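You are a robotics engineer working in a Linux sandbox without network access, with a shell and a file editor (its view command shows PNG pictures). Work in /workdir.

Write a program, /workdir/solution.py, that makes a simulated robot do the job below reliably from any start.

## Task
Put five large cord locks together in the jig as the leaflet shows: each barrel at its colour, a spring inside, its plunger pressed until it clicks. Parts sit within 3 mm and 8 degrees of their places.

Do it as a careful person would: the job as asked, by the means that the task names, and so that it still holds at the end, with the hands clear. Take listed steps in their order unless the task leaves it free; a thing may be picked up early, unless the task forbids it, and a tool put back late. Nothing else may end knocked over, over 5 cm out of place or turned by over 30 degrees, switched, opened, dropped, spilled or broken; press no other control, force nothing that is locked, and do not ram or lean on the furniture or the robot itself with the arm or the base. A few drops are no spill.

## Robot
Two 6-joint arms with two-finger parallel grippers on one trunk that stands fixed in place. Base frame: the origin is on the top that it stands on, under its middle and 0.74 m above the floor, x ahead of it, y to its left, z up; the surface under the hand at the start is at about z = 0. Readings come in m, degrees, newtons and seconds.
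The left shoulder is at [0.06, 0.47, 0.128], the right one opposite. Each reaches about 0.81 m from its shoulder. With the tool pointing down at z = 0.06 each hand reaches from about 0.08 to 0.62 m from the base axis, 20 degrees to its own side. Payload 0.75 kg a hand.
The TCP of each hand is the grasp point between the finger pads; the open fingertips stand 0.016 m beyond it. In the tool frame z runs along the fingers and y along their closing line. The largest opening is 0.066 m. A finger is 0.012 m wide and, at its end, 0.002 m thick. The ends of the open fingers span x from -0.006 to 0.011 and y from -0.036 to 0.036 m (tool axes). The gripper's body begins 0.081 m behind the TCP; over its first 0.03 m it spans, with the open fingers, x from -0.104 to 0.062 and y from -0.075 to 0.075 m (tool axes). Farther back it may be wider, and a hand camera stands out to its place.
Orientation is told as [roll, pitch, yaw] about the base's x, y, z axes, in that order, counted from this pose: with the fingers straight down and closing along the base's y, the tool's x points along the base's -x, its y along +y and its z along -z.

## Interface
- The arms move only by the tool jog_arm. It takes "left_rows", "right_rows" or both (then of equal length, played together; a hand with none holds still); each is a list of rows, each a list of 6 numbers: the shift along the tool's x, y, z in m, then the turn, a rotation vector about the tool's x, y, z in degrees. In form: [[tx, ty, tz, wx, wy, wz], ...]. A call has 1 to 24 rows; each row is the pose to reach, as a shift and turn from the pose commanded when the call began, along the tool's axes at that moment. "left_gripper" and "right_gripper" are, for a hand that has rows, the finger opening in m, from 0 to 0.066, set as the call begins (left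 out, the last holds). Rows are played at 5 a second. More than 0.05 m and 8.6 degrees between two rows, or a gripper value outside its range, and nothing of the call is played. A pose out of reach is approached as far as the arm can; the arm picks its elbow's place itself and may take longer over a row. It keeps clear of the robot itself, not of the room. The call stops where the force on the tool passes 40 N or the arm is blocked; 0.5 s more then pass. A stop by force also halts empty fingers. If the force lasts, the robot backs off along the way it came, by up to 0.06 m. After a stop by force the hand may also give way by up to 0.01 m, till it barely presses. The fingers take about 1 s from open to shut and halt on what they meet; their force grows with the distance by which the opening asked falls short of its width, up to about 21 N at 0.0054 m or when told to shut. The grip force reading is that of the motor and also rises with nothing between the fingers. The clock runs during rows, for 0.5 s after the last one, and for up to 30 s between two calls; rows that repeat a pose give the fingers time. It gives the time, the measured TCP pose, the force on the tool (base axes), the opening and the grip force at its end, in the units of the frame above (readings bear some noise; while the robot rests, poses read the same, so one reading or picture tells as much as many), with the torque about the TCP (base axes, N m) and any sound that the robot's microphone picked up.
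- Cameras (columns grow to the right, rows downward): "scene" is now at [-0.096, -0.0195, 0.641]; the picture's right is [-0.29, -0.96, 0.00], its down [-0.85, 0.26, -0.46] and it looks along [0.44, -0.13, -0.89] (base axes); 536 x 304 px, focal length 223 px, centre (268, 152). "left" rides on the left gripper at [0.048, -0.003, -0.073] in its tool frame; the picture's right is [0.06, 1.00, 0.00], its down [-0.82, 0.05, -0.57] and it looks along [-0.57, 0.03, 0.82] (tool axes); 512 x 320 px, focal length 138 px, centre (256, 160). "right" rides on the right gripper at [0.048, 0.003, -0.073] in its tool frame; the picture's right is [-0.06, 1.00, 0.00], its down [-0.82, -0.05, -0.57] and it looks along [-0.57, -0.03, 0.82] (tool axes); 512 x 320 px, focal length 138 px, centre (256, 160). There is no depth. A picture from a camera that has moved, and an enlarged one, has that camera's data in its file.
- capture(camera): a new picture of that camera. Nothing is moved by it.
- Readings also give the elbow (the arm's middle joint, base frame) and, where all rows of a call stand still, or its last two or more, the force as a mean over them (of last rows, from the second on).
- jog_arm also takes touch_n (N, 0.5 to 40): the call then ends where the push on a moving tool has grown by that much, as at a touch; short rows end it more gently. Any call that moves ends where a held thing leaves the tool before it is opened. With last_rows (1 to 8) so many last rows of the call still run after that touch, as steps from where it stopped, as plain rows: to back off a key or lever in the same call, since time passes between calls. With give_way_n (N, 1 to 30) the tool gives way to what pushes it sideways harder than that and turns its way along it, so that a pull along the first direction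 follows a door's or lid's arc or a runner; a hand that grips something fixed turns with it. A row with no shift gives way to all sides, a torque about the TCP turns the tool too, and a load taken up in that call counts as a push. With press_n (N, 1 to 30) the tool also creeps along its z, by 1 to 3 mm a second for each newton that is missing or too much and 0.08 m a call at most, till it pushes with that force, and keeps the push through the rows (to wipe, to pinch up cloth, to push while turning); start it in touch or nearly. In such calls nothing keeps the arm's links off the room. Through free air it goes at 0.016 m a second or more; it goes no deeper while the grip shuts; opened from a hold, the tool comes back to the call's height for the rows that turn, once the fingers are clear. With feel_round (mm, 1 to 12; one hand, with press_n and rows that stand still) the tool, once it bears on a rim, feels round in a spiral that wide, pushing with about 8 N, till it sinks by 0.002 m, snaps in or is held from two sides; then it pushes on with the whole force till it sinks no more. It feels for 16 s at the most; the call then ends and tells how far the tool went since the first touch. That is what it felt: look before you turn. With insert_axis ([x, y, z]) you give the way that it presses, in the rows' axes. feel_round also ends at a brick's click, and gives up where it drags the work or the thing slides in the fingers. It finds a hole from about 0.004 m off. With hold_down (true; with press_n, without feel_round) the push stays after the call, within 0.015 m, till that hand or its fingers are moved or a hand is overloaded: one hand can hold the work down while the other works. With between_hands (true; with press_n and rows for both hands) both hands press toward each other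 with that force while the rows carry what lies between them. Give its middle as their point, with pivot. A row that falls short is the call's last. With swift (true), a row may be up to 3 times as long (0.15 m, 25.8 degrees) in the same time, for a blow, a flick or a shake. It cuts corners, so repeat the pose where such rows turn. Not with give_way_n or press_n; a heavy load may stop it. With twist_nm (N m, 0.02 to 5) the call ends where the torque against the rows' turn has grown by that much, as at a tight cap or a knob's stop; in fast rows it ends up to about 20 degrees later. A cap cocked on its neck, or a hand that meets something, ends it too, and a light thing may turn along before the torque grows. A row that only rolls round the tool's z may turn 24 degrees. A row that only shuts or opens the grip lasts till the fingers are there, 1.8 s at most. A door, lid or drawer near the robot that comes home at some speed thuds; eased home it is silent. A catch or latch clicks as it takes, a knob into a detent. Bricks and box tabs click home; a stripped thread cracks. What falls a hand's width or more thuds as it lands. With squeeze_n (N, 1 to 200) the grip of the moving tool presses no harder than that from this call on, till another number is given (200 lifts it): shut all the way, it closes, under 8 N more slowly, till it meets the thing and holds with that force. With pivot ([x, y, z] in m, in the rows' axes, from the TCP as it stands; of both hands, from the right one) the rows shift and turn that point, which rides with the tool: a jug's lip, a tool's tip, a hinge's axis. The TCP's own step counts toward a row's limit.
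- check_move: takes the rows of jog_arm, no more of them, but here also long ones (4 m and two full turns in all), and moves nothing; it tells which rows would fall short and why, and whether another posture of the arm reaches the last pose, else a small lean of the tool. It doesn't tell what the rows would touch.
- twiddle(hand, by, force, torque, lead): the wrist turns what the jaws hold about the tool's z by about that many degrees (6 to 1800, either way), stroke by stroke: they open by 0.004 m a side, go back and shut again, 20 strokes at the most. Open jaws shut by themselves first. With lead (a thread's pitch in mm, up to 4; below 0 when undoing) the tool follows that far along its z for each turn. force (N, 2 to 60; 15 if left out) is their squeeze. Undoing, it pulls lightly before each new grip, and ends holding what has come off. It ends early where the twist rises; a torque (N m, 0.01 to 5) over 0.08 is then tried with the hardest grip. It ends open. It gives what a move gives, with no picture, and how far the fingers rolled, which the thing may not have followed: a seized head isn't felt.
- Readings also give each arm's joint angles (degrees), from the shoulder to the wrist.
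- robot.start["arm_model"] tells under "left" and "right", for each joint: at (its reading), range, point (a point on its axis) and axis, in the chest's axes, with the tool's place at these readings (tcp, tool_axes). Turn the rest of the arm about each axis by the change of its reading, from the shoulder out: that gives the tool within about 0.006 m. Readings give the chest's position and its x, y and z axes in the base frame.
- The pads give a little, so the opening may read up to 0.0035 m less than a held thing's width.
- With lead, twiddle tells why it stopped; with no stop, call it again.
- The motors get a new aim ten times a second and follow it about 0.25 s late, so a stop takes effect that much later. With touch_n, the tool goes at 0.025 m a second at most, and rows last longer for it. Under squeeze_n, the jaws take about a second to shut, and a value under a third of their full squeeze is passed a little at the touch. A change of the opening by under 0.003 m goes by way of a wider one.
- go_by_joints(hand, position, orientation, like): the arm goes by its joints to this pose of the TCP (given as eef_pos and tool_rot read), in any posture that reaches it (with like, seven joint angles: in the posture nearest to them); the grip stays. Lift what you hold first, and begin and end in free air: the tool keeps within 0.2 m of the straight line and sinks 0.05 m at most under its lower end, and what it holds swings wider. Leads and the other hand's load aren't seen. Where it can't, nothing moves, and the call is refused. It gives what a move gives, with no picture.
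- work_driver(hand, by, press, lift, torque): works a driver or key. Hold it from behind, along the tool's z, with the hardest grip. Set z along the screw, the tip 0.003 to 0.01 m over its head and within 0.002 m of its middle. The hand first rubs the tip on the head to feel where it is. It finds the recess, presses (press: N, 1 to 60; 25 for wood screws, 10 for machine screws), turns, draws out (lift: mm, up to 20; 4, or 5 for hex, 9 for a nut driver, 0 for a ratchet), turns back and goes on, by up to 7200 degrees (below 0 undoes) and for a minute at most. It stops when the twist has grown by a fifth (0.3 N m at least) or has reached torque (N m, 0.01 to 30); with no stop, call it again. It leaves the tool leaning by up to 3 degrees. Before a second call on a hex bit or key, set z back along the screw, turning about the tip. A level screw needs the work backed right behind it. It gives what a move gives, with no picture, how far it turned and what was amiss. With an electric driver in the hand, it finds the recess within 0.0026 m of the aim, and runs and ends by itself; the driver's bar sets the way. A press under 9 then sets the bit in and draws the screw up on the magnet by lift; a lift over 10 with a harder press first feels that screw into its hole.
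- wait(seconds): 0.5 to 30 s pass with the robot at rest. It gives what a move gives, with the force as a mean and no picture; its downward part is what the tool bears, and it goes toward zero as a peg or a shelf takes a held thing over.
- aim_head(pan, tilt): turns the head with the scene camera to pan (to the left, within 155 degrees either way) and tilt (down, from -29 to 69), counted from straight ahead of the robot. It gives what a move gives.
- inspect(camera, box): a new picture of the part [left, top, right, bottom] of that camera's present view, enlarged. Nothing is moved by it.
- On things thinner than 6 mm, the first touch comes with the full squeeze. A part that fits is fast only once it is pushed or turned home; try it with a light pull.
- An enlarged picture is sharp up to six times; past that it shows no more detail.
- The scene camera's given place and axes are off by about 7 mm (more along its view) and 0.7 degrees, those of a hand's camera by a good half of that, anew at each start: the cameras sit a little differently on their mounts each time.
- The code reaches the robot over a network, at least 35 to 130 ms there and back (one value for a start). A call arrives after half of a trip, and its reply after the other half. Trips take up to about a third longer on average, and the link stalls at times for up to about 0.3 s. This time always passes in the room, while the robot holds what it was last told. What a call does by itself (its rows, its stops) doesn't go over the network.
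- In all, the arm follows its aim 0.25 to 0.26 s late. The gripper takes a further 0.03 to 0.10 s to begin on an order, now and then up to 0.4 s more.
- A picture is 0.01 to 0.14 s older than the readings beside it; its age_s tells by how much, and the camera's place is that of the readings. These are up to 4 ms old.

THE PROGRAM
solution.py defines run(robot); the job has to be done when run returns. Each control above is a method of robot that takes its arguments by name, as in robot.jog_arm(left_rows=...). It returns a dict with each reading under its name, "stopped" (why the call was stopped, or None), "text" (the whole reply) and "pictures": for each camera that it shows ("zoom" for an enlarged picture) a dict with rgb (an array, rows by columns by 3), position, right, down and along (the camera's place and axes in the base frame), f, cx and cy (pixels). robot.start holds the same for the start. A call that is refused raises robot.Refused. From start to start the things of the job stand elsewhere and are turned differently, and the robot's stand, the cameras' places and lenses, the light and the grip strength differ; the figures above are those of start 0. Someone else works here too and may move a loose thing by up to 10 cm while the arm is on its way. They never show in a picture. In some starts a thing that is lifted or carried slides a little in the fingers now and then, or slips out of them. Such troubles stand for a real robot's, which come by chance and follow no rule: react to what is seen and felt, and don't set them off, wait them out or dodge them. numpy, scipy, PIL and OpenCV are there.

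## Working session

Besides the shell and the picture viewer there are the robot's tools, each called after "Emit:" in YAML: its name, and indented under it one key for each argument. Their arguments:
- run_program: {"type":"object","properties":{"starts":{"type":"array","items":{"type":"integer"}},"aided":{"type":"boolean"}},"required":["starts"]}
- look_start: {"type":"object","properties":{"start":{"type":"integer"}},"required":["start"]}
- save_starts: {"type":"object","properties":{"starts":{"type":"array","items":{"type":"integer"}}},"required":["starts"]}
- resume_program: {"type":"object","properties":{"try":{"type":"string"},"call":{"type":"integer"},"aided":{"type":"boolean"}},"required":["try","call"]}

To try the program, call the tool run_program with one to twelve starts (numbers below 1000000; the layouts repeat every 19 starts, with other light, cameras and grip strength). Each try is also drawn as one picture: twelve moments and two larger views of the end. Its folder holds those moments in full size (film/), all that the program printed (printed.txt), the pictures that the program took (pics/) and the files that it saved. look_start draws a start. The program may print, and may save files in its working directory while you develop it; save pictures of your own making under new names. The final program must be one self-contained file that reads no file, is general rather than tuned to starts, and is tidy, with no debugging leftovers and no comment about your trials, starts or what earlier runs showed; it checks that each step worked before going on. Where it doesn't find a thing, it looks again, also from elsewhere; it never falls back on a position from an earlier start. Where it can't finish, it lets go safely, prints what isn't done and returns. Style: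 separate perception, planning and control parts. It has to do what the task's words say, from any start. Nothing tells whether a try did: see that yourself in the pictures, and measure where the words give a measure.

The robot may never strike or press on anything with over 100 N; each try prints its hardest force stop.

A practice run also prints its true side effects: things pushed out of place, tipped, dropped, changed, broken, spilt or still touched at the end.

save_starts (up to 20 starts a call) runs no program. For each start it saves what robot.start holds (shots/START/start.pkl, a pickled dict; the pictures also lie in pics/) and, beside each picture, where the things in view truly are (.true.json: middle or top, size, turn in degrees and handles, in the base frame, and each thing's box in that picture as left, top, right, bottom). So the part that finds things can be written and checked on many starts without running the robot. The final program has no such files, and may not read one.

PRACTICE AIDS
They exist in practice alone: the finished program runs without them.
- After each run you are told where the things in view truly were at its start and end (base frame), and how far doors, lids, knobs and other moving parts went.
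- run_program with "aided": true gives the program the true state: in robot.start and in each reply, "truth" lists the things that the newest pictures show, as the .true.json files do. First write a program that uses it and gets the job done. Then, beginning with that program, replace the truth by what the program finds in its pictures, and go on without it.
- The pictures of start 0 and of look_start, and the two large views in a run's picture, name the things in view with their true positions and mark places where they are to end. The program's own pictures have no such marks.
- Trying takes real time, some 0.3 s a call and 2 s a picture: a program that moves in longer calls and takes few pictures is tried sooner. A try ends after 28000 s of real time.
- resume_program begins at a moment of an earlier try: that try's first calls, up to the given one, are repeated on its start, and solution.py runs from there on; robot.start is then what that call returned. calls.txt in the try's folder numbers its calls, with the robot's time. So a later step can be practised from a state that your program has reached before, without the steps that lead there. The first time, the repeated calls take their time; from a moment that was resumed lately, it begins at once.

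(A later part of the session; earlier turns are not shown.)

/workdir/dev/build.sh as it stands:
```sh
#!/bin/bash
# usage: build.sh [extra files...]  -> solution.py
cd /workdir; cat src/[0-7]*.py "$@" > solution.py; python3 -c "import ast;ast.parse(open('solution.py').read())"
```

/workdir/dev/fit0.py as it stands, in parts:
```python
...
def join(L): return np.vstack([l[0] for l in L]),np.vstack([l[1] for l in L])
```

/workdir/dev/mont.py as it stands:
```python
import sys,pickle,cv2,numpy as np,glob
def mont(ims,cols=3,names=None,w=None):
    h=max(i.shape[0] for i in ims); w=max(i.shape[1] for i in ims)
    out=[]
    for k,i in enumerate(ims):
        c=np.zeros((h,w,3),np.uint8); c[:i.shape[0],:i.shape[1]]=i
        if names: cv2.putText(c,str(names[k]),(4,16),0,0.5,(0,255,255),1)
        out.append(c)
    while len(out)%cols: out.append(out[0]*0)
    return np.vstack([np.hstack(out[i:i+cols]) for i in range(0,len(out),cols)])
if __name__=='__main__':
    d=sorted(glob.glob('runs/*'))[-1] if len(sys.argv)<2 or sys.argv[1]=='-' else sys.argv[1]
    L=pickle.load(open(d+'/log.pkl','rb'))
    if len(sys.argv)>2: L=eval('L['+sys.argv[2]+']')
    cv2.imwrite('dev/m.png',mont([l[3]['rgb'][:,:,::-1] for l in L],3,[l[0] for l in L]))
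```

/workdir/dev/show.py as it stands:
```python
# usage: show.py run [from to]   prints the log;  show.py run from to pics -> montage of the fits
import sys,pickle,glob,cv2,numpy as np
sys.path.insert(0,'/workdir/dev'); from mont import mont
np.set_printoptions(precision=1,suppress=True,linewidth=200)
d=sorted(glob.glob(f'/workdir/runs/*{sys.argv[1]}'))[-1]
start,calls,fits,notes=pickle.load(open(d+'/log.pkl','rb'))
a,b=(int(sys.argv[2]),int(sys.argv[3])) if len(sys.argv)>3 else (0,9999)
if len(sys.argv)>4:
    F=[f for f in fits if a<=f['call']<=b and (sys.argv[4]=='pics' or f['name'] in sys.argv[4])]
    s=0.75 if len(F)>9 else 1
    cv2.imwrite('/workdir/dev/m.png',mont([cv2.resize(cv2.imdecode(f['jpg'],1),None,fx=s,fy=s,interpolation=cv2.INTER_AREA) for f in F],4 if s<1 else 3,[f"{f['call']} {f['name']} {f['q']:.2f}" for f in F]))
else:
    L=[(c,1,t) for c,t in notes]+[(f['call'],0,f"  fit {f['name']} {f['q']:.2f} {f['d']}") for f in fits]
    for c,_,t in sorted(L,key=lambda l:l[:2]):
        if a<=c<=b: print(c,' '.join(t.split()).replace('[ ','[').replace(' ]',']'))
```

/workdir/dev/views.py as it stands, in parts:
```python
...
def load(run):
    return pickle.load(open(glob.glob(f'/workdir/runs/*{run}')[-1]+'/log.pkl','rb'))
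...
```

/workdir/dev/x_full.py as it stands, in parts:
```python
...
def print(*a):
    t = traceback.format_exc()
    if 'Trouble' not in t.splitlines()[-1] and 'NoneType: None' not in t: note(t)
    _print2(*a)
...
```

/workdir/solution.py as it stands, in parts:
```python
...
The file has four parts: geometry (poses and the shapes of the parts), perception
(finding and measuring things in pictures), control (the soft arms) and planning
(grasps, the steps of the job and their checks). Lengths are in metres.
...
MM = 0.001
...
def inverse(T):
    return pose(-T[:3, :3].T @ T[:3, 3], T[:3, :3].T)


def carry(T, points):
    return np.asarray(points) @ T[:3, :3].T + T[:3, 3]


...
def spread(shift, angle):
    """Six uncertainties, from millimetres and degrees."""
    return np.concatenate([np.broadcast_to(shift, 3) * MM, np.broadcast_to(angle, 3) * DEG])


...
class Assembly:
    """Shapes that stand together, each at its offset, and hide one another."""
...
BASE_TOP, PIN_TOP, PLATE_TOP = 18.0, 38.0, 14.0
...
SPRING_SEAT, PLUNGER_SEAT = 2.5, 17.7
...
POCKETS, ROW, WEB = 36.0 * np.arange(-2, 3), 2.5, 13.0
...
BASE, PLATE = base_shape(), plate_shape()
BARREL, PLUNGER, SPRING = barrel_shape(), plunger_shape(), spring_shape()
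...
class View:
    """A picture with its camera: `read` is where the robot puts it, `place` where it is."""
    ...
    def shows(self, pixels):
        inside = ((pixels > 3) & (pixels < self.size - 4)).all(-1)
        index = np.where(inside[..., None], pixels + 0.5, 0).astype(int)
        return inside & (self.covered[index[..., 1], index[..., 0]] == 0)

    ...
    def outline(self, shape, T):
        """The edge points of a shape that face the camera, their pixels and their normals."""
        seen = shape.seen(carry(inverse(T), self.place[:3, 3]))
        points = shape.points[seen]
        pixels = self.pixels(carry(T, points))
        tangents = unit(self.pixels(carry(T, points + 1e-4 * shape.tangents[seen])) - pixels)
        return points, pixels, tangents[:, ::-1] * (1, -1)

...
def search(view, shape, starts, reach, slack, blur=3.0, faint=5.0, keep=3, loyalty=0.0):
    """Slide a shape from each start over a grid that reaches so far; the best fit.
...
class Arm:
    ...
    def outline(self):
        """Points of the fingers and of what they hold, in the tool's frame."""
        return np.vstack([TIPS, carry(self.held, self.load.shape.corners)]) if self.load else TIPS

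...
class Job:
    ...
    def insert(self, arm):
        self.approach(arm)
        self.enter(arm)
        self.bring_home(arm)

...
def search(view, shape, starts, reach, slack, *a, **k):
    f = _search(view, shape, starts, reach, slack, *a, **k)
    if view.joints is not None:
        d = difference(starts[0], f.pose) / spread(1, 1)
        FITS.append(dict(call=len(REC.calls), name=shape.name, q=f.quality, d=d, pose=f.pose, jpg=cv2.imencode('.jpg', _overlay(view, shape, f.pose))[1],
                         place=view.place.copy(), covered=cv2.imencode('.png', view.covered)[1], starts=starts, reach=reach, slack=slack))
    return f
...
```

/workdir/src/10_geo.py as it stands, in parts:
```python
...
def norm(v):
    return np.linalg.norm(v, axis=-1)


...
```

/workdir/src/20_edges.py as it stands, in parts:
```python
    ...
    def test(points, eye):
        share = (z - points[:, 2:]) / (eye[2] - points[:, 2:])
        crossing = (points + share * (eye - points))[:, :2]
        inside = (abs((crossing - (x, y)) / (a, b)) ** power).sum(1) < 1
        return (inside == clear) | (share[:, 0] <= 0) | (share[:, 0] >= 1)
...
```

```bash
cd /workdir; python3 - <<'E'
import pickle,glob,collections,numpy as np
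R=collections.defaultdict(list)
for d in sorted(glob.glob('runs/02[0-6]*')):
    try: s,c,F,n=pickle.load(open(d+'/log.pkl','rb'))
    except Exception as e: continue
    for call,t in n:
        if t.startswith('gap'):
            f=[f for f in F if f['call']==call][-1]
            w=t.split(); R[w[2]].append((round(float(f['q']),2),float(w[-1]),w[1],d[5:],call))
for k,v in R.items():
    print(k,len(v),'lowest q',sorted(v)[:8]); g=sorted(v,key=lambda x:x[1]); print('   gaps',g[:4],g[-6:])
E
```

```text
plate 104 lowest q [(0.78, 0.2, 'nest', '026_start81', 206), (0.79, 1.0, 'nest', '022_start64', 91), (0.8, 1.1, 'nest', '022_start64', 90), (0.8, 1.5, 'nest', '022_start64', 94), (0.81, 0.8, 'nest', '026_start80', 265), (0.81, 1.3, 'nest', '022_start68', 91), (0.81, 1.5, 'nest', '022_start64', 93), (0.81, 1.5, 'nest', '022_start64', 106)]
   gaps [(0.86, 0.2, 'nest', '021_start47', 102), (0.78, 0.2, 'nest', '026_start81', 206), (0.85, 0.3, 'nest', '021_start47', 117), (0.89, 0.6, 'nest', '021_start39', 102)] [(0.9, 2.7, 'nest', '022_start63', 93), (0.95, 2.8, 'nest', '020_start12', 91), (0.9, 2.9, 'nest', '022_start61', 282), (0.91, 2.9, 'nest', '022_start61', 283), (0.91, 3.2, 'nest', '022_start61', 261), (0.91, 3.3, 'nest', '022_start61', 262)]
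barrel 247 lowest q [(0.41, -4.9, 'red', '026_start80', 306), (0.6, 0.9, 'white', '022_start65', 415), (0.65, 0.5, 'blue', '022_start65', 360), (0.65, 0.5, 'yellow', '022_start65', 233), (0.67, 1.1, 'red', '022_start68', 117), (0.68, 0.4, 'blue', '022_start65', 359), (0.68, 0.9, 'yellow', '026_start81', 270), (0.68, 2.1, 'red', '022_start65', 178)]
   gaps [(0.41, -4.9, 'red', '026_start80', 306), (0.77, -1.4, 'green', '020_start6', 183), (0.75, -1.4, 'green', '022_start63', 182), (0.79, -1.1, 'blue', '022_start63', 217)] [(0.8, 1.5, 'yellow', '020_start18', 155), (0.7, 1.6, 'white', '022_start64', 308), (0.73, 1.7, 'green', '022_start64', 230), (0.75, 1.8, 'red', '026_start79', 207), (0.74, 2.1, 'red', '022_start64', 147), (0.68, 2.1, 'red', '022_start65', 178)]
plunger 169 lowest q [(0.6, 2.0, 'white', '026_start80', 1288), (0.6, 2.8, 'yellow', '022_start66', 642), (0.65, 1.6, 'blue', '026_start79', 1127), (0.66, 4.3, 'white', '022_start66', 819), (0.67, 3.0, 'white', '026_start81', 1213), (0.67, 3.4, 'white', '022_start57', 525), (0.68, 1.9, 'blue', '022_start57', 491), (0.68, 3.2, 'blue', '026_start79', 1064)]
   gaps [(0.81, -0.5, 'red', '026_start80', 988), (0.79, -0.5, 'red', '026_start80', 1068), (0.83, -0.4, 'red', '026_start80', 876), (0.77, -0.4, 'red', '026_start80', 878)] [(0.74, 3.5, 'green', '022_start64', 623), (0.74, 3.7, 'red', '022_start65', 641), (0.72, 3.8, 'green', '026_start79', 996), (0.66, 4.3, 'white', '022_start66', 819), (0.7, 4.5, 'red', '022_start64', 476), (0.71, 4.6, 'white', '026_start78', 1450)]
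```

```bash
cd /workdir; dev/build.sh; cat > dev/t24.py <<'E'
# negatives of see_seated: a neighbour's empty pocket / barrel without plunger
import sys,pickle,glob,collections,numpy as np,cv2
sys.path.insert(0,'/workdir')
from solution import *
from multiprocessing import Pool
class Fixed:
    def __init__(s,p): s.p=p
    def place(s,*a): return s.p
def one(d):
    out=[]
    try: s,c,F,n=pickle.load(open(d+'/log.pkl','rb'))
    except Exception: return out
    order=[]
    for call,t in n:
        if t.startswith('gap') and 'plate' not in t:
            w=t.split(); col,kind=w[1],w[2]
            if col not in order: order.append(col)
            i=order.index(col)
            if i==4: continue
            fs=[f for f in F if f['call']==call]; T=fs[-2]['pose']
            p=dict(c[call-1][2]['pictures']['zoom']); p['rgb']=cv2.imdecode(p['rgb'],1)
            v=View(p,Fixed(fs[-1]['place'])); v.covered=cv2.imdecode(fs[-1]['covered'],0)
            m=[(BASE,np.zeros(3)),(PLATE,np.array((0,-ROW,BASE_TOP))*MM)]
            nb=5 if kind=='plunger' else i+2
            m+=[(BARREL,np.array((x,0,BASE_TOP))*MM) for x in POCKETS[:nb]]
            if kind=='plunger': m+=[(PLUNGER,np.array((x,0,BASE_TOP+PLUNGER_SEAT))*MM) for x in POCKETS[:i+2]]
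            f=search(v,Assembly(m,[len(m)-1]),[T],(MM,MM,14*MM),spread((1,1,4),(1,1,0.5)),3,4,loyalty=0.05)
            seat=m[-1][1]; gap=(carry(inverse(T)@f.pose,seat)-seat)[2]
            out.append((kind,round(float(f.quality),2),round(gap/MM,1),d[5:],call))
    return out
with Pool(8) as P: R=sum(P.map(one,sorted(glob.glob('runs/02[0-26]*'))),[])
for k in('barrel','plunger'):
    v=sorted([r[1:] for r in R if r[0]==k],reverse=True); print(k,len(v)); print(v[:10]); print('  with gap>-3.5',[x for x in v if x[1]>-3.5][:10])
E
nproc; time python3 dev/t24.py; cat runs/026_start80/printed.txt | tail -5
```

```text
2
barrel 213
[(0.89, np.float64(-0.1), '021_start42', 682), (0.88, np.float64(0.3), '021_start42', 609), (0.88, np.float64(-0.0), '021_start42', 720), (0.88, np.float64(-0.0), '021_start42', 677), (0.87, np.float64(0.0), '021_start42', 684), (0.86, np.float64(-0.0), '021_start42', 612), (0.86, np.float64(-0.1), '021_start42', 646), (0.86, np.float64(-0.1), '021_start42', 641), (0.86, np.float64(-0.2), '021_start43', 545), (0.86, np.float64(-0.4), '021_start43', 553)]
  with gap>-3.5 [(0.89, np.float64(-0.1), '021_start42', 682), (0.88, np.float64(0.3), '021_start42', 609), (0.88, np.float64(-0.0), '021_start42', 720), (0.88, np.float64(-0.0), '021_start42', 677), (0.87, np.float64(0.0), '021_start42', 684), (0.86, np.float64(-0.0), '021_start42', 612), (0.86, np.float64(-0.1), '021_start42', 646), (0.86, np.float64(-0.1), '021_start42', 641), (0.86, np.float64(-0.2), '021_start43', 545), (0.86, np.float64(-0.4), '021_start43', 553)]
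plunger 144
[(0.79, np.float64(1.9), '026_start78', 1374), (0.78, np.float64(2.5), '026_start78', 1408), (0.76, np.float64(-12.2), '022_start60', 493), (0.75, np.float64(-11.7), '022_start67', 460), (0.73, np.float64(-14.0), '022_start65', 765), (0.72, np.float64(-13.5), '026_start80', 1068), (0.72, np.float64(-14.8), '022_start65', 805), (0.72, np.float64(-16.7), '022_start67', 562), (0.71, np.float64(-11.8), '026_start79', 996), (0.71, np.float64(-14.3), '022_start60', 456)]
  with gap>-3.5 [(0.79, np.float64(1.9), '026_start78', 1374), (0.78, np.float64(2.5), '026_start78', 1408), (0.28, np.float64(1.4), '026_start78', 1450), (0.24, np.float64(0.2), '026_start78', 1452)]
Again: the held thing left the tool.
Again: the held thing left the tool.
Again: the held thing left the tool.
Again: the held thing left the tool.
Not done: red plunger.
real	0m50.343s
user	0m44.187s
sys	0m51.530s
```

```bash
cd /workdir; sed -i 's/Pool(8)/Pool(2)/; s/            if i==4: continue/            if i==4 or (kind=="barrel" and len(order)>i+1): continue/' dev/t24.py; sed -i 's/round(gap\/MM,1)/round(float(gap\/MM),1)/' dev/t24.py; OMP_NUM_THREADS=1 python3 dev/t24.py
```

```text
barrel 189
[(0.8, -0.4, '026_start78', 603), (0.8, -1.5, '022_start60', 237), (0.76, 0.8, '021_start43', 426), (0.75, 0.4, '026_start78', 570), (0.74, -1.0, '021_start43', 356), (0.73, 1.0, '021_start43', 373), (0.73, 0.0, '021_start43', 370), (0.73, -0.0, '021_start43', 350), (0.73, -0.1, '021_start43', 351), (0.73, -0.3, '021_start43', 353)]
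  with gap>-3.5 [(0.8, -0.4, '026_start78', 603), (0.8, -1.5, '022_start60', 237), (0.76, 0.8, '021_start43', 426), (0.75, 0.4, '026_start78', 570), (0.74, -1.0, '021_start43', 356), (0.73, 1.0, '021_start43', 373), (0.73, 0.0, '021_start43', 370), (0.73, -0.0, '021_start43', 350), (0.73, -0.1, '021_start43', 351), (0.73, -0.3, '021_start43', 353)]
plunger 144
[(0.79, 1.9, '026_start78', 1374), (0.78, 2.5, '026_start78', 1408), (0.76, -12.2, '022_start60', 493), (0.75, -11.7, '022_start67', 460), (0.73, -14.0, '022_start65', 765), (0.72, -13.5, '026_start80', 1068), (0.72, -14.8, '022_start65', 805), (0.72, -16.7, '022_start67', 562), (0.71, -11.8, '026_start79', 996), (0.71, -14.3, '022_start60', 456)]
  with gap>-3.5 [(0.79, 1.9, '026_start78', 1374), (0.78, 2.5, '026_start78', 1408), (0.28, 1.4, '026_start78', 1450), (0.24, 0.2, '026_start78', 1452)]
```

```bash
cd /workdir; cat runs/026_start76/printed.txt; python3 - <<'E'
import pickle
s,c,F,n=pickle.load(open('/workdir/runs/026_start76/log.pkl','rb'))
for call,t in n:
    t=' '.join(t.split()).replace('array','').replace('[ ','[').replace(' ]',']')
    if t.startswith(('DROP','SURVEY','PLAN','PRINT')) and ('spring' in t or 'PRINT' in t) and call>600: print(call,t[:170])
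E
```

```text
Again: the held thing left the tool.
Again: the held thing left the tool.
Again: the held thing left the tool.
Again: the held thing left the tool.
Again: the spring for the red lock isn't in its barrel.
Again: the held thing left the tool.
Again: it isn't clear how the spring for the white lock is turned.
Again: stopped in row 1 (right hand): the force on the tool passed its limit at 40 N (the readings are from af
Again: the held thing left the tool.
Again: the red plunger doesn't show in its place.
Again: the held thing left the tool.
All five locks are put together.
609 DROP spring for the blue lock [283.1 -119.6 97.5]
612 PRINT Again: the held thing left the tool.
631 SURVEY spring for the blue lock (([226.9, -207.2, 0.]), ([0., 0., 0.]), 9)
631 PLAN spring for the blue lock right cost 0.0 lean 0 at [226.9 -207.2]
693 PLAN spring for the white lock right cost 0.7 lean 10 at [382.8 -111.9]
698 PLAN spring for the white lock right cost 19.4 lean 52 at [391.2 -116.5] ('spot', ([152.5, -0.]))
721 PLAN spring for the white lock left cost 15.7 lean 90 at [152.8 1.5] ('spot', ([152.5, -0.]))
759 PLAN spring for the white lock right cost 0.0 lean 0 at [158.8 4.]
763 PLAN spring for the white lock left cost 15.7 lean 90 at [154.6 5.1] ('spot', ([152.5, -0.]))
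767 PLAN spring for the white lock right cost 0.0 lean 0 at [160.3 2.7]
771 PRINT Again: it isn't clear how the spring for the white lock is turned.
789 SURVEY spring for the white lock (([160.5, 10.3, 6.5]), ([89.1, 0.1, -0.1]), -4)
789 PLAN spring for the white lock right cost 12.9 lean 52 at [160.5 10.3] ('spot', ([160., -20.]))
792 PLAN spring for the white lock right cost 0.0 lean 0 at [162.5 2.1]
794 PLAN spring for the white lock right cost 17.0 lean 90 at [153.9 3.3] ('spot', ([152.5, -0.]))
809 PRINT Again: stopped in row 1 (right hand): the force on the tool passed its limit at 40 N (the readings are from after the stop); the commanded pose is now the measured 
828 SURVEY spring for the white lock (([161.2, 11.6, 0.]), ([0., 0., 0.]), 10)
828 PLAN spring for the white lock right cost 0.0 lean 0 at [161.2 11.6]
830 PLAN spring for the white lock right cost 17.3 lean 90 at [153.1 11.2] ('spot', ([152.5, -0.]))
862 PLAN spring for the white lock right cost 0.0 lean 0 at [158.7 0.4]
866 PLAN spring for the white lock right cost 15.6 lean 52 at [152.1 -0.8] ('spot', ([160., -20.]))
892 PLAN spring for the white lock right cost 0.0 lean 0 at [160.6 -19.5]
936 PRINT Again: the held thing left the tool.
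957 PRINT Again: the red plunger doesn't show in its place.
1144 PRINT Again: the held thing left the tool.
1242 PRINT All five locks are put together.
```

```bash
cd /workdir; python3 dev/show.py 026_start76 693 812 | grep -v land | cut -c1-150 | head -100; python3 dev/show.py 026_start76 693 800 spring
```

```text
693 fit spring 0.21 [-7.8 -3.5 -0.6 0.3 0.8 -0.7]
693 fit spring 0.28 [-1.7 6.3 0.1 0. 0.8 0.4]
693 fit spring 0.23 [-3.8 -2. 0.4 -0.4 0.6 -0.2]
693 fit spring 0.25 [-1.4 0.6 -0.7 0.2 1.3 -0.2]
693 fit spring 0.21 [-1.8 6.5 -0. -0. 0.1 -0.6]
693 fit spring 0.26 [-1.3 8.4 -0.4 0.3 1.2 0.1]
693 fit spring 0.27 [-1.1 8.9 -0.2 0.1 0.8 0.2]
693 fit spring 0.22 [-1.9 6.6 -0.3 0.2 0.4 -0.3]
693 fit spring 0.30 [-2.5 -3.5 -0.1 0. 0.5 -0.]
693 fit spring 0.41 [-6.5 -3.7 -0. 0. -0.1 -0.2]
693 fit spring 0.62 [-0.4 2. -0.4 -0.6 0.2 3.1]
693 fit spring 0.48 [6.2 0.1 0.1 0. 0. 0.1]
693 fit spring 0.38 [6.2 8.4 0.1 0.1 0. 0.1]
693 fit spring 0.41 [3.7 3.4 0.2 -0.1 0.1 0.3]
693 fit spring 0.46 [2.4 5. 0. 0. 0.3 -1.3]
693 fit spring 0.24 [6.1 5.7 -0.1 -0. 0. 1.2]
693 PLAN spring for the white lock right cost 0.7 lean 10 at [382.8 -111.9]
698 fit spring 0.38 [-9.4 7.2 0.6 0.6 0.1 -0.]
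698 fit spring 0.56 [6.9 -1.5 3.4 0.1 -93.6 0.1]
698 PLAN spring for the white lock right cost 19.4 lean 52 at [391.2 -116.5] ('spot', array([152.5, -0.]))
701 fit spring 0.54 [0.4 -0.6 -0.1 -0.2 -0.3 0.1]
701 fit spring 0.66 [0.7 0.7 -1.6 0.3 -1.2 0.1]
703 fit spring 0.70 [0.2 0.8 1.3 -0.5 -0.5 -0.]
704 glide r [-0.4 -1. -1.] [-0.2 0.3 -0.1] F [-0.2 1.2 2.2] w 24.6
705 glide r [-0.2 -0.3 0.] [-0.1 -0. 0.] F [0.2 2.8 3.8] w 24.6
706 glide r [0.1 -0.4 -0.6] [0.2 -0.1 0.1] F [0.8 0.8 4.1] w 24.6
708 glide r [-0.4 -0.6 2.3] [0.9 -0. 0.4] F [0.5 0.7 -4.5] w 10.5
709 fit spring 0.71 [2. 0.7 0.1 -0.2 -0.4 -0.]
709 held [-0.8 0.1 15.4] [51.2 1.]
712 fit spring 0.86 [0. -0.3 -0.5 0.6 0.7 0.]
712 held [-1. -0. 16.] [51.8 -0.1]
714 glide r [-0.5 -0.6 -0.] [-0. -0.1 0.1] F [0.6 0.6 3.] w 10.5
715 glide r [-0. 0.3 2.2] [0.2 -0.1 0.] F [1.4 1.1 5.6] w 10.5
716 glide r [0.1 0.2 2.2] [0.3 -0.2 0.2] F [2.7 1.3 9.4] w 10.5
717 glide r [-0.1 0.7 1.9] [0.3 -0.2 0.1] F [2.7 1.2 12.] w 10.5
718 glide r [0. 0.2 1.9] [0. 0. -0.1] F [1.7 0.7 12.9] w 10.5
719 glide r [0.1 -0.1 0.] [0.3 -0.5 -0.] F [2.3 4.4 4.9] w 10.5
721 glide r [-0.1 -2.2 -0.8] [-1.1 -0.2 -0.3] F [4.3 7.9 -2.3] w 24.3
721 PLAN spring for the white lock left cost 15.7 lean 90 at [152.8 1.5] ('spot', array([152.5, -0.]))
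726 fit spring 0.57 [-3.4 0.9 -0.2 -0. 0.5 0.]
726 fit spring 0.59 [-3.4 2.7 14.6 -0. 179.1 0.3]
729 fit spring 0.53 [0.7 0.7 -0.8 0.6 -0.9 -0.]
731 fit spring 0.52 [0.5 -0.6 0.1 0.2 0.3 -0.]
732 glide l [-0.2 0.8 -0.5] [-0. -0. -0.1] F [-0.7 -1.8 3.] w 24.3
733 glide l [0. 0.5 -0.4] [-0. -0. -0.] F [0.1 -1.8 3.1] w 24.3
734 glide l [-0.2 0.2 -0.4] [-0. -0. 0.1] F [0.4 -1.4 2.] w 24.3
736 glide l [0.1 2.9 -1.1] [-0.7 0.2 -0.1] F [-0.1 -1. -4.1] w 10.5
737 fit spring 0.57 [0.7 -3.3 1.7 -0.4 0.2 0.]
737 held [5.2 -0.1 16.9] [-89.8 72.8]
739 fit spring 0.57 [-0.1 2.8 -1.6 0.2 0. -0.]
739 held [6.8 -0.2 14.1] [-90. 93.2]
741 glide l [0.7 0.4 0.9] [-0.1 -0. -0.] F [-0.1 -1.8 4.] w 10.5
742 glide l [0.3 -0.7 3.5] [0.2 -0. 0.1] F [-0.2 -0.1 11.7] w 10.5
743 glide l [0.1 -0.3 1.4] [0.4 -0.1 -0.] F [0.4 2. 12.8] w 10.5
744 glide l [-0.1 0.5 0.] [-0.2 0.1 -0.] F [0.3 0.3 5.9] w 10.5
746 glide l [-0.8 4. -0.9] [-1. 0.4 0.1] F [0.1 -0.4 -3.9] w 24.6
759 fit spring 0.38 [-0.3 1. 0. 0.4 0.3 -1.6]
759 fit spring 0.25 [-1.1 -1.9 0.2 0.1 0. -0.2]
759 fit spring 0.29 [3.2 -2.9 0.1 0.5 -0.5 1.5]
759 fit spring 0.17 [3.1 5.6 -0. 0. -0.4 -0.3]
759 fit spring 0.26 [-7.3 -7.2 0.1 0.1 0.1 -0.]
759 fit spring 0.23 [3.1 -6. -0.1 0.3 -0.2 -3.5]
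759 fit spring 0.16 [-7. -6.5 0.1 0.1 0.1 0.4]
759 fit spring 0.27 [-0.6 -5.5 0.1 0.1 0.1 -0.6]
759 fit spring 0.20 [-6.5 -7.9 0.3 0.1 -0.1 1.2]
759 fit spring 0.21 [1.8 -4.8 -0.5 0.3 0.3 1.]
759 fit spring 0.24 [-3.6 -5.5 -0. -0. 0. 3.3]
759 fit spring 0.26 [8.8 -5.3 -0. -0. -0.1 0.2]
759 fit spring 0.20 [1.6 -2.6 0.2 0.2 -0.2 -0.1]
759 fit spring 0.44 [-1.1 -7.4 0. 0. 0. 0.1]
759 fit spring 0.30 [0.4 -1.2 0.3 -0.4 -0.1 0.5]
759 fit spring 0.55 [-0.8 -1.3 -0.5 -0.6 0.1 16.9]
759 fit spring 0.29 [-0.2 -4. -0.5 0.5 0.3 3.6]
759 fit spring 0.21 [1.9 -0.9 0.2 0.2 0.4 3.2]
759 fit spring 0.19 [1.3 -4.9 -0.2 0.3 -0.5 3.5]
759 fit spring 0.28 [3.3 -6.6 -0.1 0.1 0.2 1.9]
759 fit spring 0.18 [5.1 -6.7 -0.1 0. -0.1 -0.]
759 fit spring 0.28 [-3.3 1.1 -0.6 -0.3 -0.1 2.]
759 fit spring 0.39 [4.8 -1.5 0.1 -0. 0. -0.4]
759 fit spring 0.44 [4.6 1.4 0. 0.2 -0.1 -0.4]
759 fit spring 0.37 [4.2 -4.1 0.1 0.2 -0.2 -0.5]
759 fit spring 0.39 [4. -2.6 -0.1 -0.1 0.1 -0.5]
759 fit spring 0.33 [3.7 4.9 0.1 -0. 0.2 -0.1]
759 fit spring 0.14 [-2.7 -0.2 -0.2 -0.1 0.1 -0.4]
759 fit spring 0.35 [-9.2 2.6 -0.5 0.1 0.2 -1.2]
759 fit spring 0.36 [-8. 0.7 -0.5 0.1 -0.4 -0.3]
759 fit spring 0.37 [-8.1 1.1 -0.2 0.1 -0.3 1.2]
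759 fit spring 0.37 [-10.1 -6.2 -0.1 0.1 -0. 0.]
759 fit spring 0.39 [-9.3 7.4 -0.2 -0.1 0.1 -0.3]
759 fit spring 0.38 [-9.6 9.4 -0.5 -0.4 0.3 7.6]
759 fit spring 0.36 [-5.3 3. -0.2 -0.1 -0.1 -1.2]
759 fit spring 0.40 [-11.5 -6.7 -0.4 0.2 0.1 -0.1]
759 fit spring 0.11 [-0.2 -2.2 -0.2 -0.3 0.3 0.2]
759 fit spring 0.10 [-4.3 0.8 -0.1 -0. -0.2 -0.5]
759 fit spring 0.08 [-6. -8.6 0.1 0.1 0.2 0.2]
759 fit spring 0.17 [0.9 6.8 0.3 0. -0. 0.4]
759 fit spring 0.31 [-1. 1.9 0. -0. -0.3 0.6]
759 fit spring 0.00 [2.3 7. 0. 0. 0. 0.]
759 fit spring 0.00 [7. 7. 0. 0. 0. 0.]
759 fit spring 0.00 [-3.5 -3.5 0. 0. 0. 0.]
```

View /workdir/dev/m.png

```text
read_image /workdir/dev/m.png failed: ret.returncode=1, ret.stderr=b'convert: the picture is 1536x7920 pixels; each side may be at most 4096\n'
```

```bash
cd /workdir; cat > dev/sel.py <<'E'
# usage: sel.py run call call ... -> montage of the fits at these calls (the last n per call with -n)
import sys,pickle,glob,cv2,numpy as np
sys.path.insert(0,'/workdir/dev'); from mont import mont
d=sorted(glob.glob(f'/workdir/runs/*{sys.argv[1]}'))[-1]
start,calls,fits,notes=pickle.load(open(d+'/log.pkl','rb'))
F=[f for c in sys.argv[2:] for f in [f for f in fits if f['call']==int(c)][-2:]]
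s=0.75 if len(F)>9 else 1
cv2.imwrite('/workdir/dev/m.png',mont([cv2.resize(cv2.imdecode(f['jpg'],1),(int(512*s),int(320*s)),interpolation=cv2.INTER_AREA) for f in F],4 if s<1 else 3,[f"{f['call']} {f['name']} {f['q']:.2f}" for f in F]))
E
python3 dev/sel.py 026_start76 698 701 726 763 767 771 792 794; python3 dev/show.py 026_start76 760 812 | grep -v "fit spring 0.[0-3]" | cut -c1-150 | head -70
```

```text
762 land r [0.2 -0.6 -3.3] [0.5 0.3 -0.] q [79. 28. 74. -3. 79. 64.]
763 fit spring 0.48 [0.9 -0.3 0.8 0.4 -0.2 -0.1]
763 fit spring 0.58 [10.1 -3.6 11.1 0.2 -113.2 0.2]
763 PLAN spring for the white lock left cost 15.7 lean 90 at [154.6 5.1] ('spot', array([152.5, -0.]))
766 land l [-0.2 1.5 -4.] [-0.5 0.1 0.1] q [78. 27. 76. -3. 77. 71.]
767 fit spring 0.55 [-1.9 1.2 -1.5 0.4 0.7 -0.]
767 fit spring 0.53 [-1. -1.5 14.4 0. -174.6 0.1]
767 PLAN spring for the white lock right cost 0.0 lean 0 at [160.3 2.7]
770 land r [-0.9 -2.3 -4.1] [0.1 0.5 -0.] q [79. 28. 74. -3. 79. -2.]
771 fit spring 0.47 [-1.2 -0.5 2.1 0.5 -0. -0.3]
771 fit spring 0.50 [-0.5 -0.7 1. -0.2 7.1 0.]
771 PRINT Again: it isn't clear how the spring for the white lock is turned.
773 glide r [-1.3 -2.4 -1.] [-0.1 1. -0.1] F [0.1 0.9 -3.9] w 24.3
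789 SURVEY spring for the white lock (array([160.5, 10.3, 6.5]), array([89.1, 0.1, -0.1]), -4)
789 PLAN spring for the white lock right cost 12.9 lean 52 at [160.5 10.3] ('spot', array([160., -20.]))
791 land r [-0.7 -1.3 -2.9] [0.1 -0.2 0.] q [76. 7. 115. 14. 23. 159.]
792 fit spring 0.56 [2.7 -0.5 -0.2 -0. 0.2 -0.1]
792 fit spring 0.51 [1.4 -0.9 0.3 -0.3 0.9 0.]
792 PLAN spring for the white lock right cost 0.0 lean 0 at [162.5 2.1]
793 land r [-1. 0.6 -4.9] [0.6 -0.1 -0.1] q [78. 28. 74. -3. 79. 85.]
794 fit spring 0.54 [-2.1 1.9 -0. 0.2 -0.1 0.]
794 fit spring 0.56 [6.1 -1.3 4.6 -0.2 -81. -0.2]
794 PLAN spring for the white lock right cost 17.0 lean 90 at [153.9 3.3] ('spot', array([152.5, -0.]))
795 land r [-1.7 -2.4 -5.] [0.6 0.3 0.1] q [73. 12. 105. 15. 38. 59.]
796 fit spring 0.45 [-1.8 1.2 -1.1 -0.1 -0.3 0.]
796 fit spring 0.55 [0.2 -1.2 14.6 0.1 176.8 -0.4]
797 land r [-0.5 1.4 1.9] [-0.2 -0. -0.] q [74. 18. 110. 18. 25. 58.]
798 land r [0.2 0.1 0.8] [-0.1 0. -0.1] q [74. 18. 110. 19. 25. 58.]
799 fit spring 0.57 [-0.9 -2.6 2.3 3.1 -1.1 -0.1]
800 land r [0.8 2.2 1.8] [-0.2 0. -0.1] q [72. 20. 109. 25. 28. 51.]
801 land r [-0.3 0.4 0.3] [-0. -0. -0.2] q [72. 20. 109. 26. 27. 51.]
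802 fit spring 0.62 [-0.2 -3.5 1.1 0.1 -1.1 -0.]
803 land r [0.9 -1.8 0.7] [-0.1 0. -0.2] q [72. 20. 109. 27. 27. 50.]
804 land r [0.3 1.6 -0.2] [0.2 -0.1 0.1] q [72. 20. 108. 26. 27. 52.]
805 land r [-0.2 0.8 -0.6] [-0. 0. -0.1] q [72. 20. 109. 26. 27. 51.]
806 fit spring 0.60 [-0.7 -1.7 0.6 -2.1 -0.8 0.3]
807 glide r [0.5 -0.3 2.2] [-0.1 0. 0.3] F [0.2 -5.2 9.6] w 24.6
808 glide r [0.2 0.2 6.3] [-0.4 0. 0.5] F [-3. -17.9 26.6] w 25.5
809 PRINT Again: stopped in row 1 (right hand): the force on the tool passed its limit at 40 N (the readings are from after the stop); the commanded p
811 glide r [-0.2 -0.7 9.2] [-0.1 0.6 -0.4] F [-0.6 1.5 -4.4] w 21.9
```

View /workdir/dev/m.png

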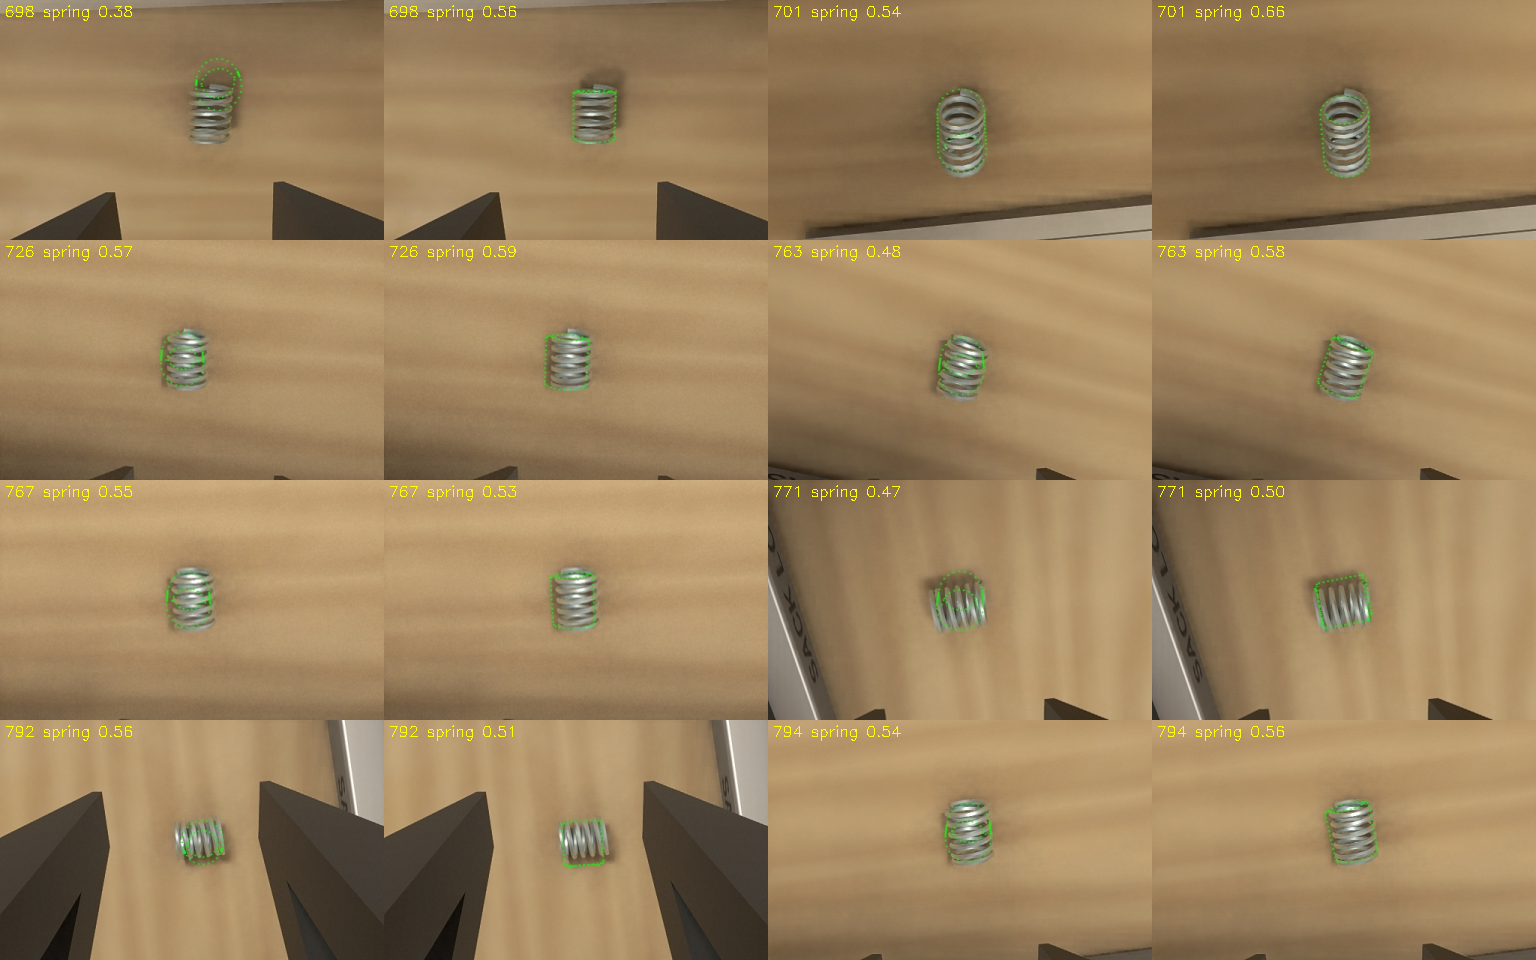

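```bash
cd /workdir; cat > dev/t25.py <<'E'
import sys,pickle,glob,collections,numpy as np,cv2
rows=[]
for d in sorted(glob.glob('runs/026*')):
    s,c,F,n=pickle.load(open(d+'/log.pkl','rb'))
    by=collections.defaultdict(list)
    for f in F: by[f['call']].append(f)
    for call,fs in by.items():
        if len(fs)==2 and fs[0]['name']==fs[1]['name'] and fs[0]['name'] in('spring','barrel','plunger') and fs[0]['reach'][0]>0.01:
            best=max(fs,key=lambda f:f['q']); tr=[u for u in c[call-1][2].get('truth',[]) if fs[0]['name'] in u['name']]
            if not tr: rows.append((fs[0]['name'],-1,fs[0]['q'],fs[1]['q'],d[-7:],call)); continue
            u=min(tr,key=lambda u:np.linalg.norm(np.array(u['centre'][:2])-best['pose'][:2,3]))
            rows.append((fs[0]['name'],u['tilt'],fs[0]['q'],fs[1]['q'],d[-7:],call))
for k in('spring','barrel','plunger'):
    for name,test in(('up',lambda t:0<=t<20 or t>160),('lying',lambda t:20<=t<=160),('none',lambda t:t<0)):
        v=[(round(float(r[2]),2),round(float(r[3]),2)) for r in rows if r[0]==k and test(r[1])]
        print(k,name,len(v),sorted(v,key=lambda x:x[0]-x[1])[:12] if name!='lying' else sorted(v,key=lambda x:x[1]-x[0])[:14])
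E
python3 dev/t25.py
```

```text
spring up 45 [(0.15, 0.4), (0.15, 0.4), (0.29, 0.52), (0.27, 0.49), (0.29, 0.5), (0.24, 0.41), (0.18, 0.31), (0.21, 0.32), (0.27, 0.36), (0.22, 0.3), (0.44, 0.41), (0.71, 0.5)]
spring lying 25 [(0.56, 0.51), (0.55, 0.53), (0.54, 0.53), (0.57, 0.59), (0.54, 0.56), (0.51, 0.53), (0.54, 0.56), (0.47, 0.5), (0.49, 0.53), (0.59, 0.63), (0.53, 0.58), (0.46, 0.51), (0.49, 0.54), (0.56, 0.63)]
spring none 0 []
barrel up 44 [(0.35, 0.3), (0.37, 0.3), (0.36, 0.28), (0.33, 0.21), (0.39, 0.23), (0.41, 0.24), (0.71, 0.32), (0.78, 0.37), (0.71, 0.29), (0.75, 0.32), (0.76, 0.32), (0.76, 0.32)]
barrel lying 10 [(0.23, 0.38), (0.19, 0.43), (0.26, 0.52), (0.39, 0.66), (0.3, 0.59), (0.25, 0.54), (0.2, 0.51), (0.2, 0.51), (0.27, 0.59), (0.25, 0.7)]
barrel none 0 []
plunger up 38 [(0.66, 0.18), (0.77, 0.25), (0.7, 0.18), (0.7, 0.16), (0.78, 0.24), (0.78, 0.24), (0.72, 0.18), (0.78, 0.23), (0.73, 0.18), (0.82, 0.26), (0.77, 0.21), (0.8, 0.24)]
plunger lying 11 [(0.35, 0.61), (0.34, 0.64), (0.25, 0.62), (0.31, 0.71), (0.31, 0.71), (0.26, 0.69), (0.27, 0.7), (0.3, 0.73), (0.24, 0.68), (0.24, 0.71), (0.22, 0.74)]
plunger none 0 []
```

```bash
cd /workdir; cat >> dev/t25.py <<'E'
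print([(r[4],r[5],round(float(r[2]),2),round(float(r[3]),2)) for r in rows if r[0]=='spring' and (r[1]<20 or r[1]>160) and r[2]<0.6])
print(sorted((round(float(r[2]),2),round(float(r[3]),2)) for r in rows if r[0]=='spring' and (r[1]<20 or r[1]>160) and r[2]>=0.6))
E
python3 dev/t25.py | tail -2
```

```text
[('start77', 699, 0.44, 0.41), ('start77', 754, 0.27, 0.49), ('start77', 791, 0.21, 0.32), ('start77', 826, 0.15, 0.4), ('start77', 862, 0.27, 0.36), ('start77', 898, 0.15, 0.4), ('start77', 934, 0.22, 0.3), ('start77', 970, 0.18, 0.31), ('start77', 1006, 0.24, 0.41), ('start77', 1009, 0.29, 0.52), ('start77', 1013, 0.29, 0.5)]
[(0.67, 0.38), (0.71, 0.5), (0.72, 0.38), (0.72, 0.43), (0.73, 0.38), (0.74, 0.37), (0.75, 0.49), (0.76, 0.39), (0.77, 0.39), (0.77, 0.46), (0.78, 0.36), (0.78, 0.37), (0.78, 0.42), (0.79, 0.32), (0.79, 0.35), (0.79, 0.38), (0.79, 0.39), (0.79, 0.42), (0.79, 0.46), (0.8, 0.39), (0.81, 0.38), (0.81, 0.41), (0.82, 0.38), (0.82, 0.44), (0.83, 0.38), (0.83, 0.39), (0.83, 0.42), (0.84, 0.41), (0.85, 0.33), (0.86, 0.31), (0.87, 0.32), (0.87, 0.4), (0.88, 0.4), (0.94, 0.36)]
```

```bash
cd /workdir; python3 - <<'E'
import pickle
for d,a,b in(('022_start60',90,300),('021_start43',90,430)):
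    s,c,F,n=pickle.load(open(f'runs/{d}/log.pkl','rb'))
    print(d,[(call,t) for call,t in n if t.startswith(('gap','PRINT')) and a<call<b])
E
sed -i "s/for k in('barrel','plunger'):/R=[r for r in R if r[3] not in('021_start43','026_start78')]\nfor k in('barrel',):/" dev/t24.py; OMP_NUM_THREADS=1 python3 dev/t24.py
python3 - <<'E'
import pickle,glob,collections
R=collections.defaultdict(list)
for d in sorted(glob.glob('/workdir/runs/02[0-2]*')):
    try: s,c,F,n=pickle.load(open(d+'/log.pkl','rb'))
    except Exception: continue
    for f in F:
        if f['name'] in('spring','barrel','plunger') and f['reach'][2]==0 and f['reach'][0] in(0.018,0.004): R[f['name'],f['reach'][0]].append((round(float(f['q']),2),d[-11:],f['call']))
for k,v in R.items(): print(k,len(v),[x[0] for x in sorted(v)[:25]],[x for x in sorted(v) if 0.4<x[0]<0.55][:6])
E
```

```text
022_start60 [(126, 'gap nest plate 1.3'), (155, 'gap red barrel 0.9'), (183, 'gap yellow barrel 0.7'), (209, 'gap green barrel 0.8'), (237, 'gap blue barrel -0.1'), (281, 'gap white barrel 0.1')]
021_start43 [(91, 'gap nest plate 2.0'), (93, 'gap nest plate 1.9'), (94, 'gap nest plate 1.9'), (96, 'gap nest plate 1.8'), (99, 'gap nest plate 0.9'), (108, 'gap nest plate 2.2'), (109, 'gap nest plate 2.2'), (111, 'gap nest plate 1.9'), (114, 'gap nest plate 1.0'), (167, 'gap nest plate 2.2'), (201, 'gap red barrel 1.1'), (231, 'gap yellow barrel -0.1'), (232, 'gap yellow barrel -0.2'), (234, 'gap yellow barrel -0.2'), (235, 'gap yellow barrel 0.0'), (237, 'gap yellow barrel -0.0'), (239, 'gap yellow barrel 0.1'), (249, 'gap yellow barrel 0.1'), (321, 'gap green barrel -0.3'), (350, 'gap blue barrel -0.6'), (351, 'gap blue barrel -0.4'), (353, 'gap blue barrel -0.3'), (354, 'gap blue barrel -0.2'), (356, 'gap blue barrel -0.3'),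 (360, 'gap blue barrel -0.2'), (370, 'gap blue barrel -0.2'), (371, 'gap blue barrel -0.1'), (373, 'gap blue barrel -0.2'), (375, 'gap blue barrel 0.1'), (426, 'gap blue barrel 0.0')]
barrel 166
[(0.8, -1.5, '022_start60', 237), (0.72, -0.8, '022_start63', 122), (0.71, -0.0, '022_start59', 156), (0.7, -0.4, '020_start18', 119), (0.7, -1.2, '020_start8', 178), (0.69, -2.0, '020_start17', 211), (0.68, -0.7, '022_start57', 201), (0.68, -0.9, '020_start6', 123), (0.66, -0.9, '022_start68', 209), (0.64, -0.4, '021_start38', 285)]
  with gap>-3.5 [(0.8, -1.5, '022_start60', 237), (0.72, -0.8, '022_start63', 122), (0.71, -0.0, '022_start59', 156), (0.7, -0.4, '020_start18', 119), (0.7, -1.2, '020_start8', 178), (0.69, -2.0, '020_start17', 211), (0.68, -0.7, '022_start57', 201), (0.68, -0.9, '020_start6', 123), (0.66, -0.9, '022_start68', 209), (0.64, -0.4, '021_start38', 285)]
('barrel', 0.004) 114 [0.03, 0.03, 0.04, 0.06, 0.63, 0.66, 0.66, 0.68, 0.68, 0.68, 0.69, 0.69, 0.7, 0.7, 0.7, 0.7, 0.71, 0.72, 0.72, 0.72, 0.72, 0.72, 0.72, 0.72, 0.73] []
('spring', 0.004) 113 [0.03, 0.08, 0.55, 0.56, 0.57, 0.59, 0.6, 0.61, 0.62, 0.62, 0.64, 0.64, 0.64, 0.66, 0.66, 0.66, 0.68, 0.68, 0.68, 0.69, 0.7, 0.7, 0.7, 0.7, 0.7] []
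('plunger', 0.004) 117 [0.59, 0.59, 0.6, 0.62, 0.63, 0.63, 0.64, 0.64, 0.64, 0.64, 0.65, 0.65, 0.65, 0.66, 0.67, 0.68, 0.68, 0.68, 0.68, 0.69, 0.69, 0.69, 0.69, 0.7, 0.7] []
```

```bash
cd /workdir; cat > dev/t26.py <<'E'
import sys,pickle,glob,collections,numpy as np,cv2
sys.path.insert(0,'/workdir'); sys.path.insert(0,'/workdir/dev')
from solution import *
from mont import mont
class Fixed:
    def __init__(s,p): s.p=p
    def place(s,*a): return s.p
ims=[];labs=[]
for d,call,i in(('022_start60',237,3),('022_start63',122,0),('022_start59',156,1),('020_start18',119,0),('020_start8',178,2),('026_start80',306,-1)):
    s,c,F,n=pickle.load(open('runs/'+d+'/log.pkl','rb'))
    fs=[f for f in F if f['call']==call]; T=fs[-2]['pose']
    p=dict(c[call-1][2]['pictures']['zoom']); p['rgb']=cv2.imdecode(p['rgb'],1)
    v=View(p,Fixed(fs[-1]['place'])); v.covered=cv2.imdecode(fs[-1]['covered'],0)
    m=[(BASE,np.zeros(3)),(PLATE,np.array((0,-ROW,BASE_TOP))*MM)]+[(BARREL,np.array((x,0,BASE_TOP))*MM) for x in POCKETS[:i+2]]
    A=Assembly(m,[len(m)-1]); f=search(v,A,[T],(MM,MM,14*MM),spread((1,1,4),(1,1,0.5)),3,4,loyalty=0.05)
    im=v.rgb[:,:,::-1].copy(); _,px,_=v.outline(A,f.pose)
    for u,k in zip(px,v.shows(px)): cv2.circle(im,tuple(np.round(u).astype(int)),1,(0,255,0) if k else (0,0,255),-1)
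    ims.append(im); labs.append(f'{d} {f.quality:.2f} {v.shows(px).mean():.2f}')
cv2.imwrite('dev/m.png',mont(ims,3,labs))
E
python3 dev/t26.py
```

```text
(no output)
```

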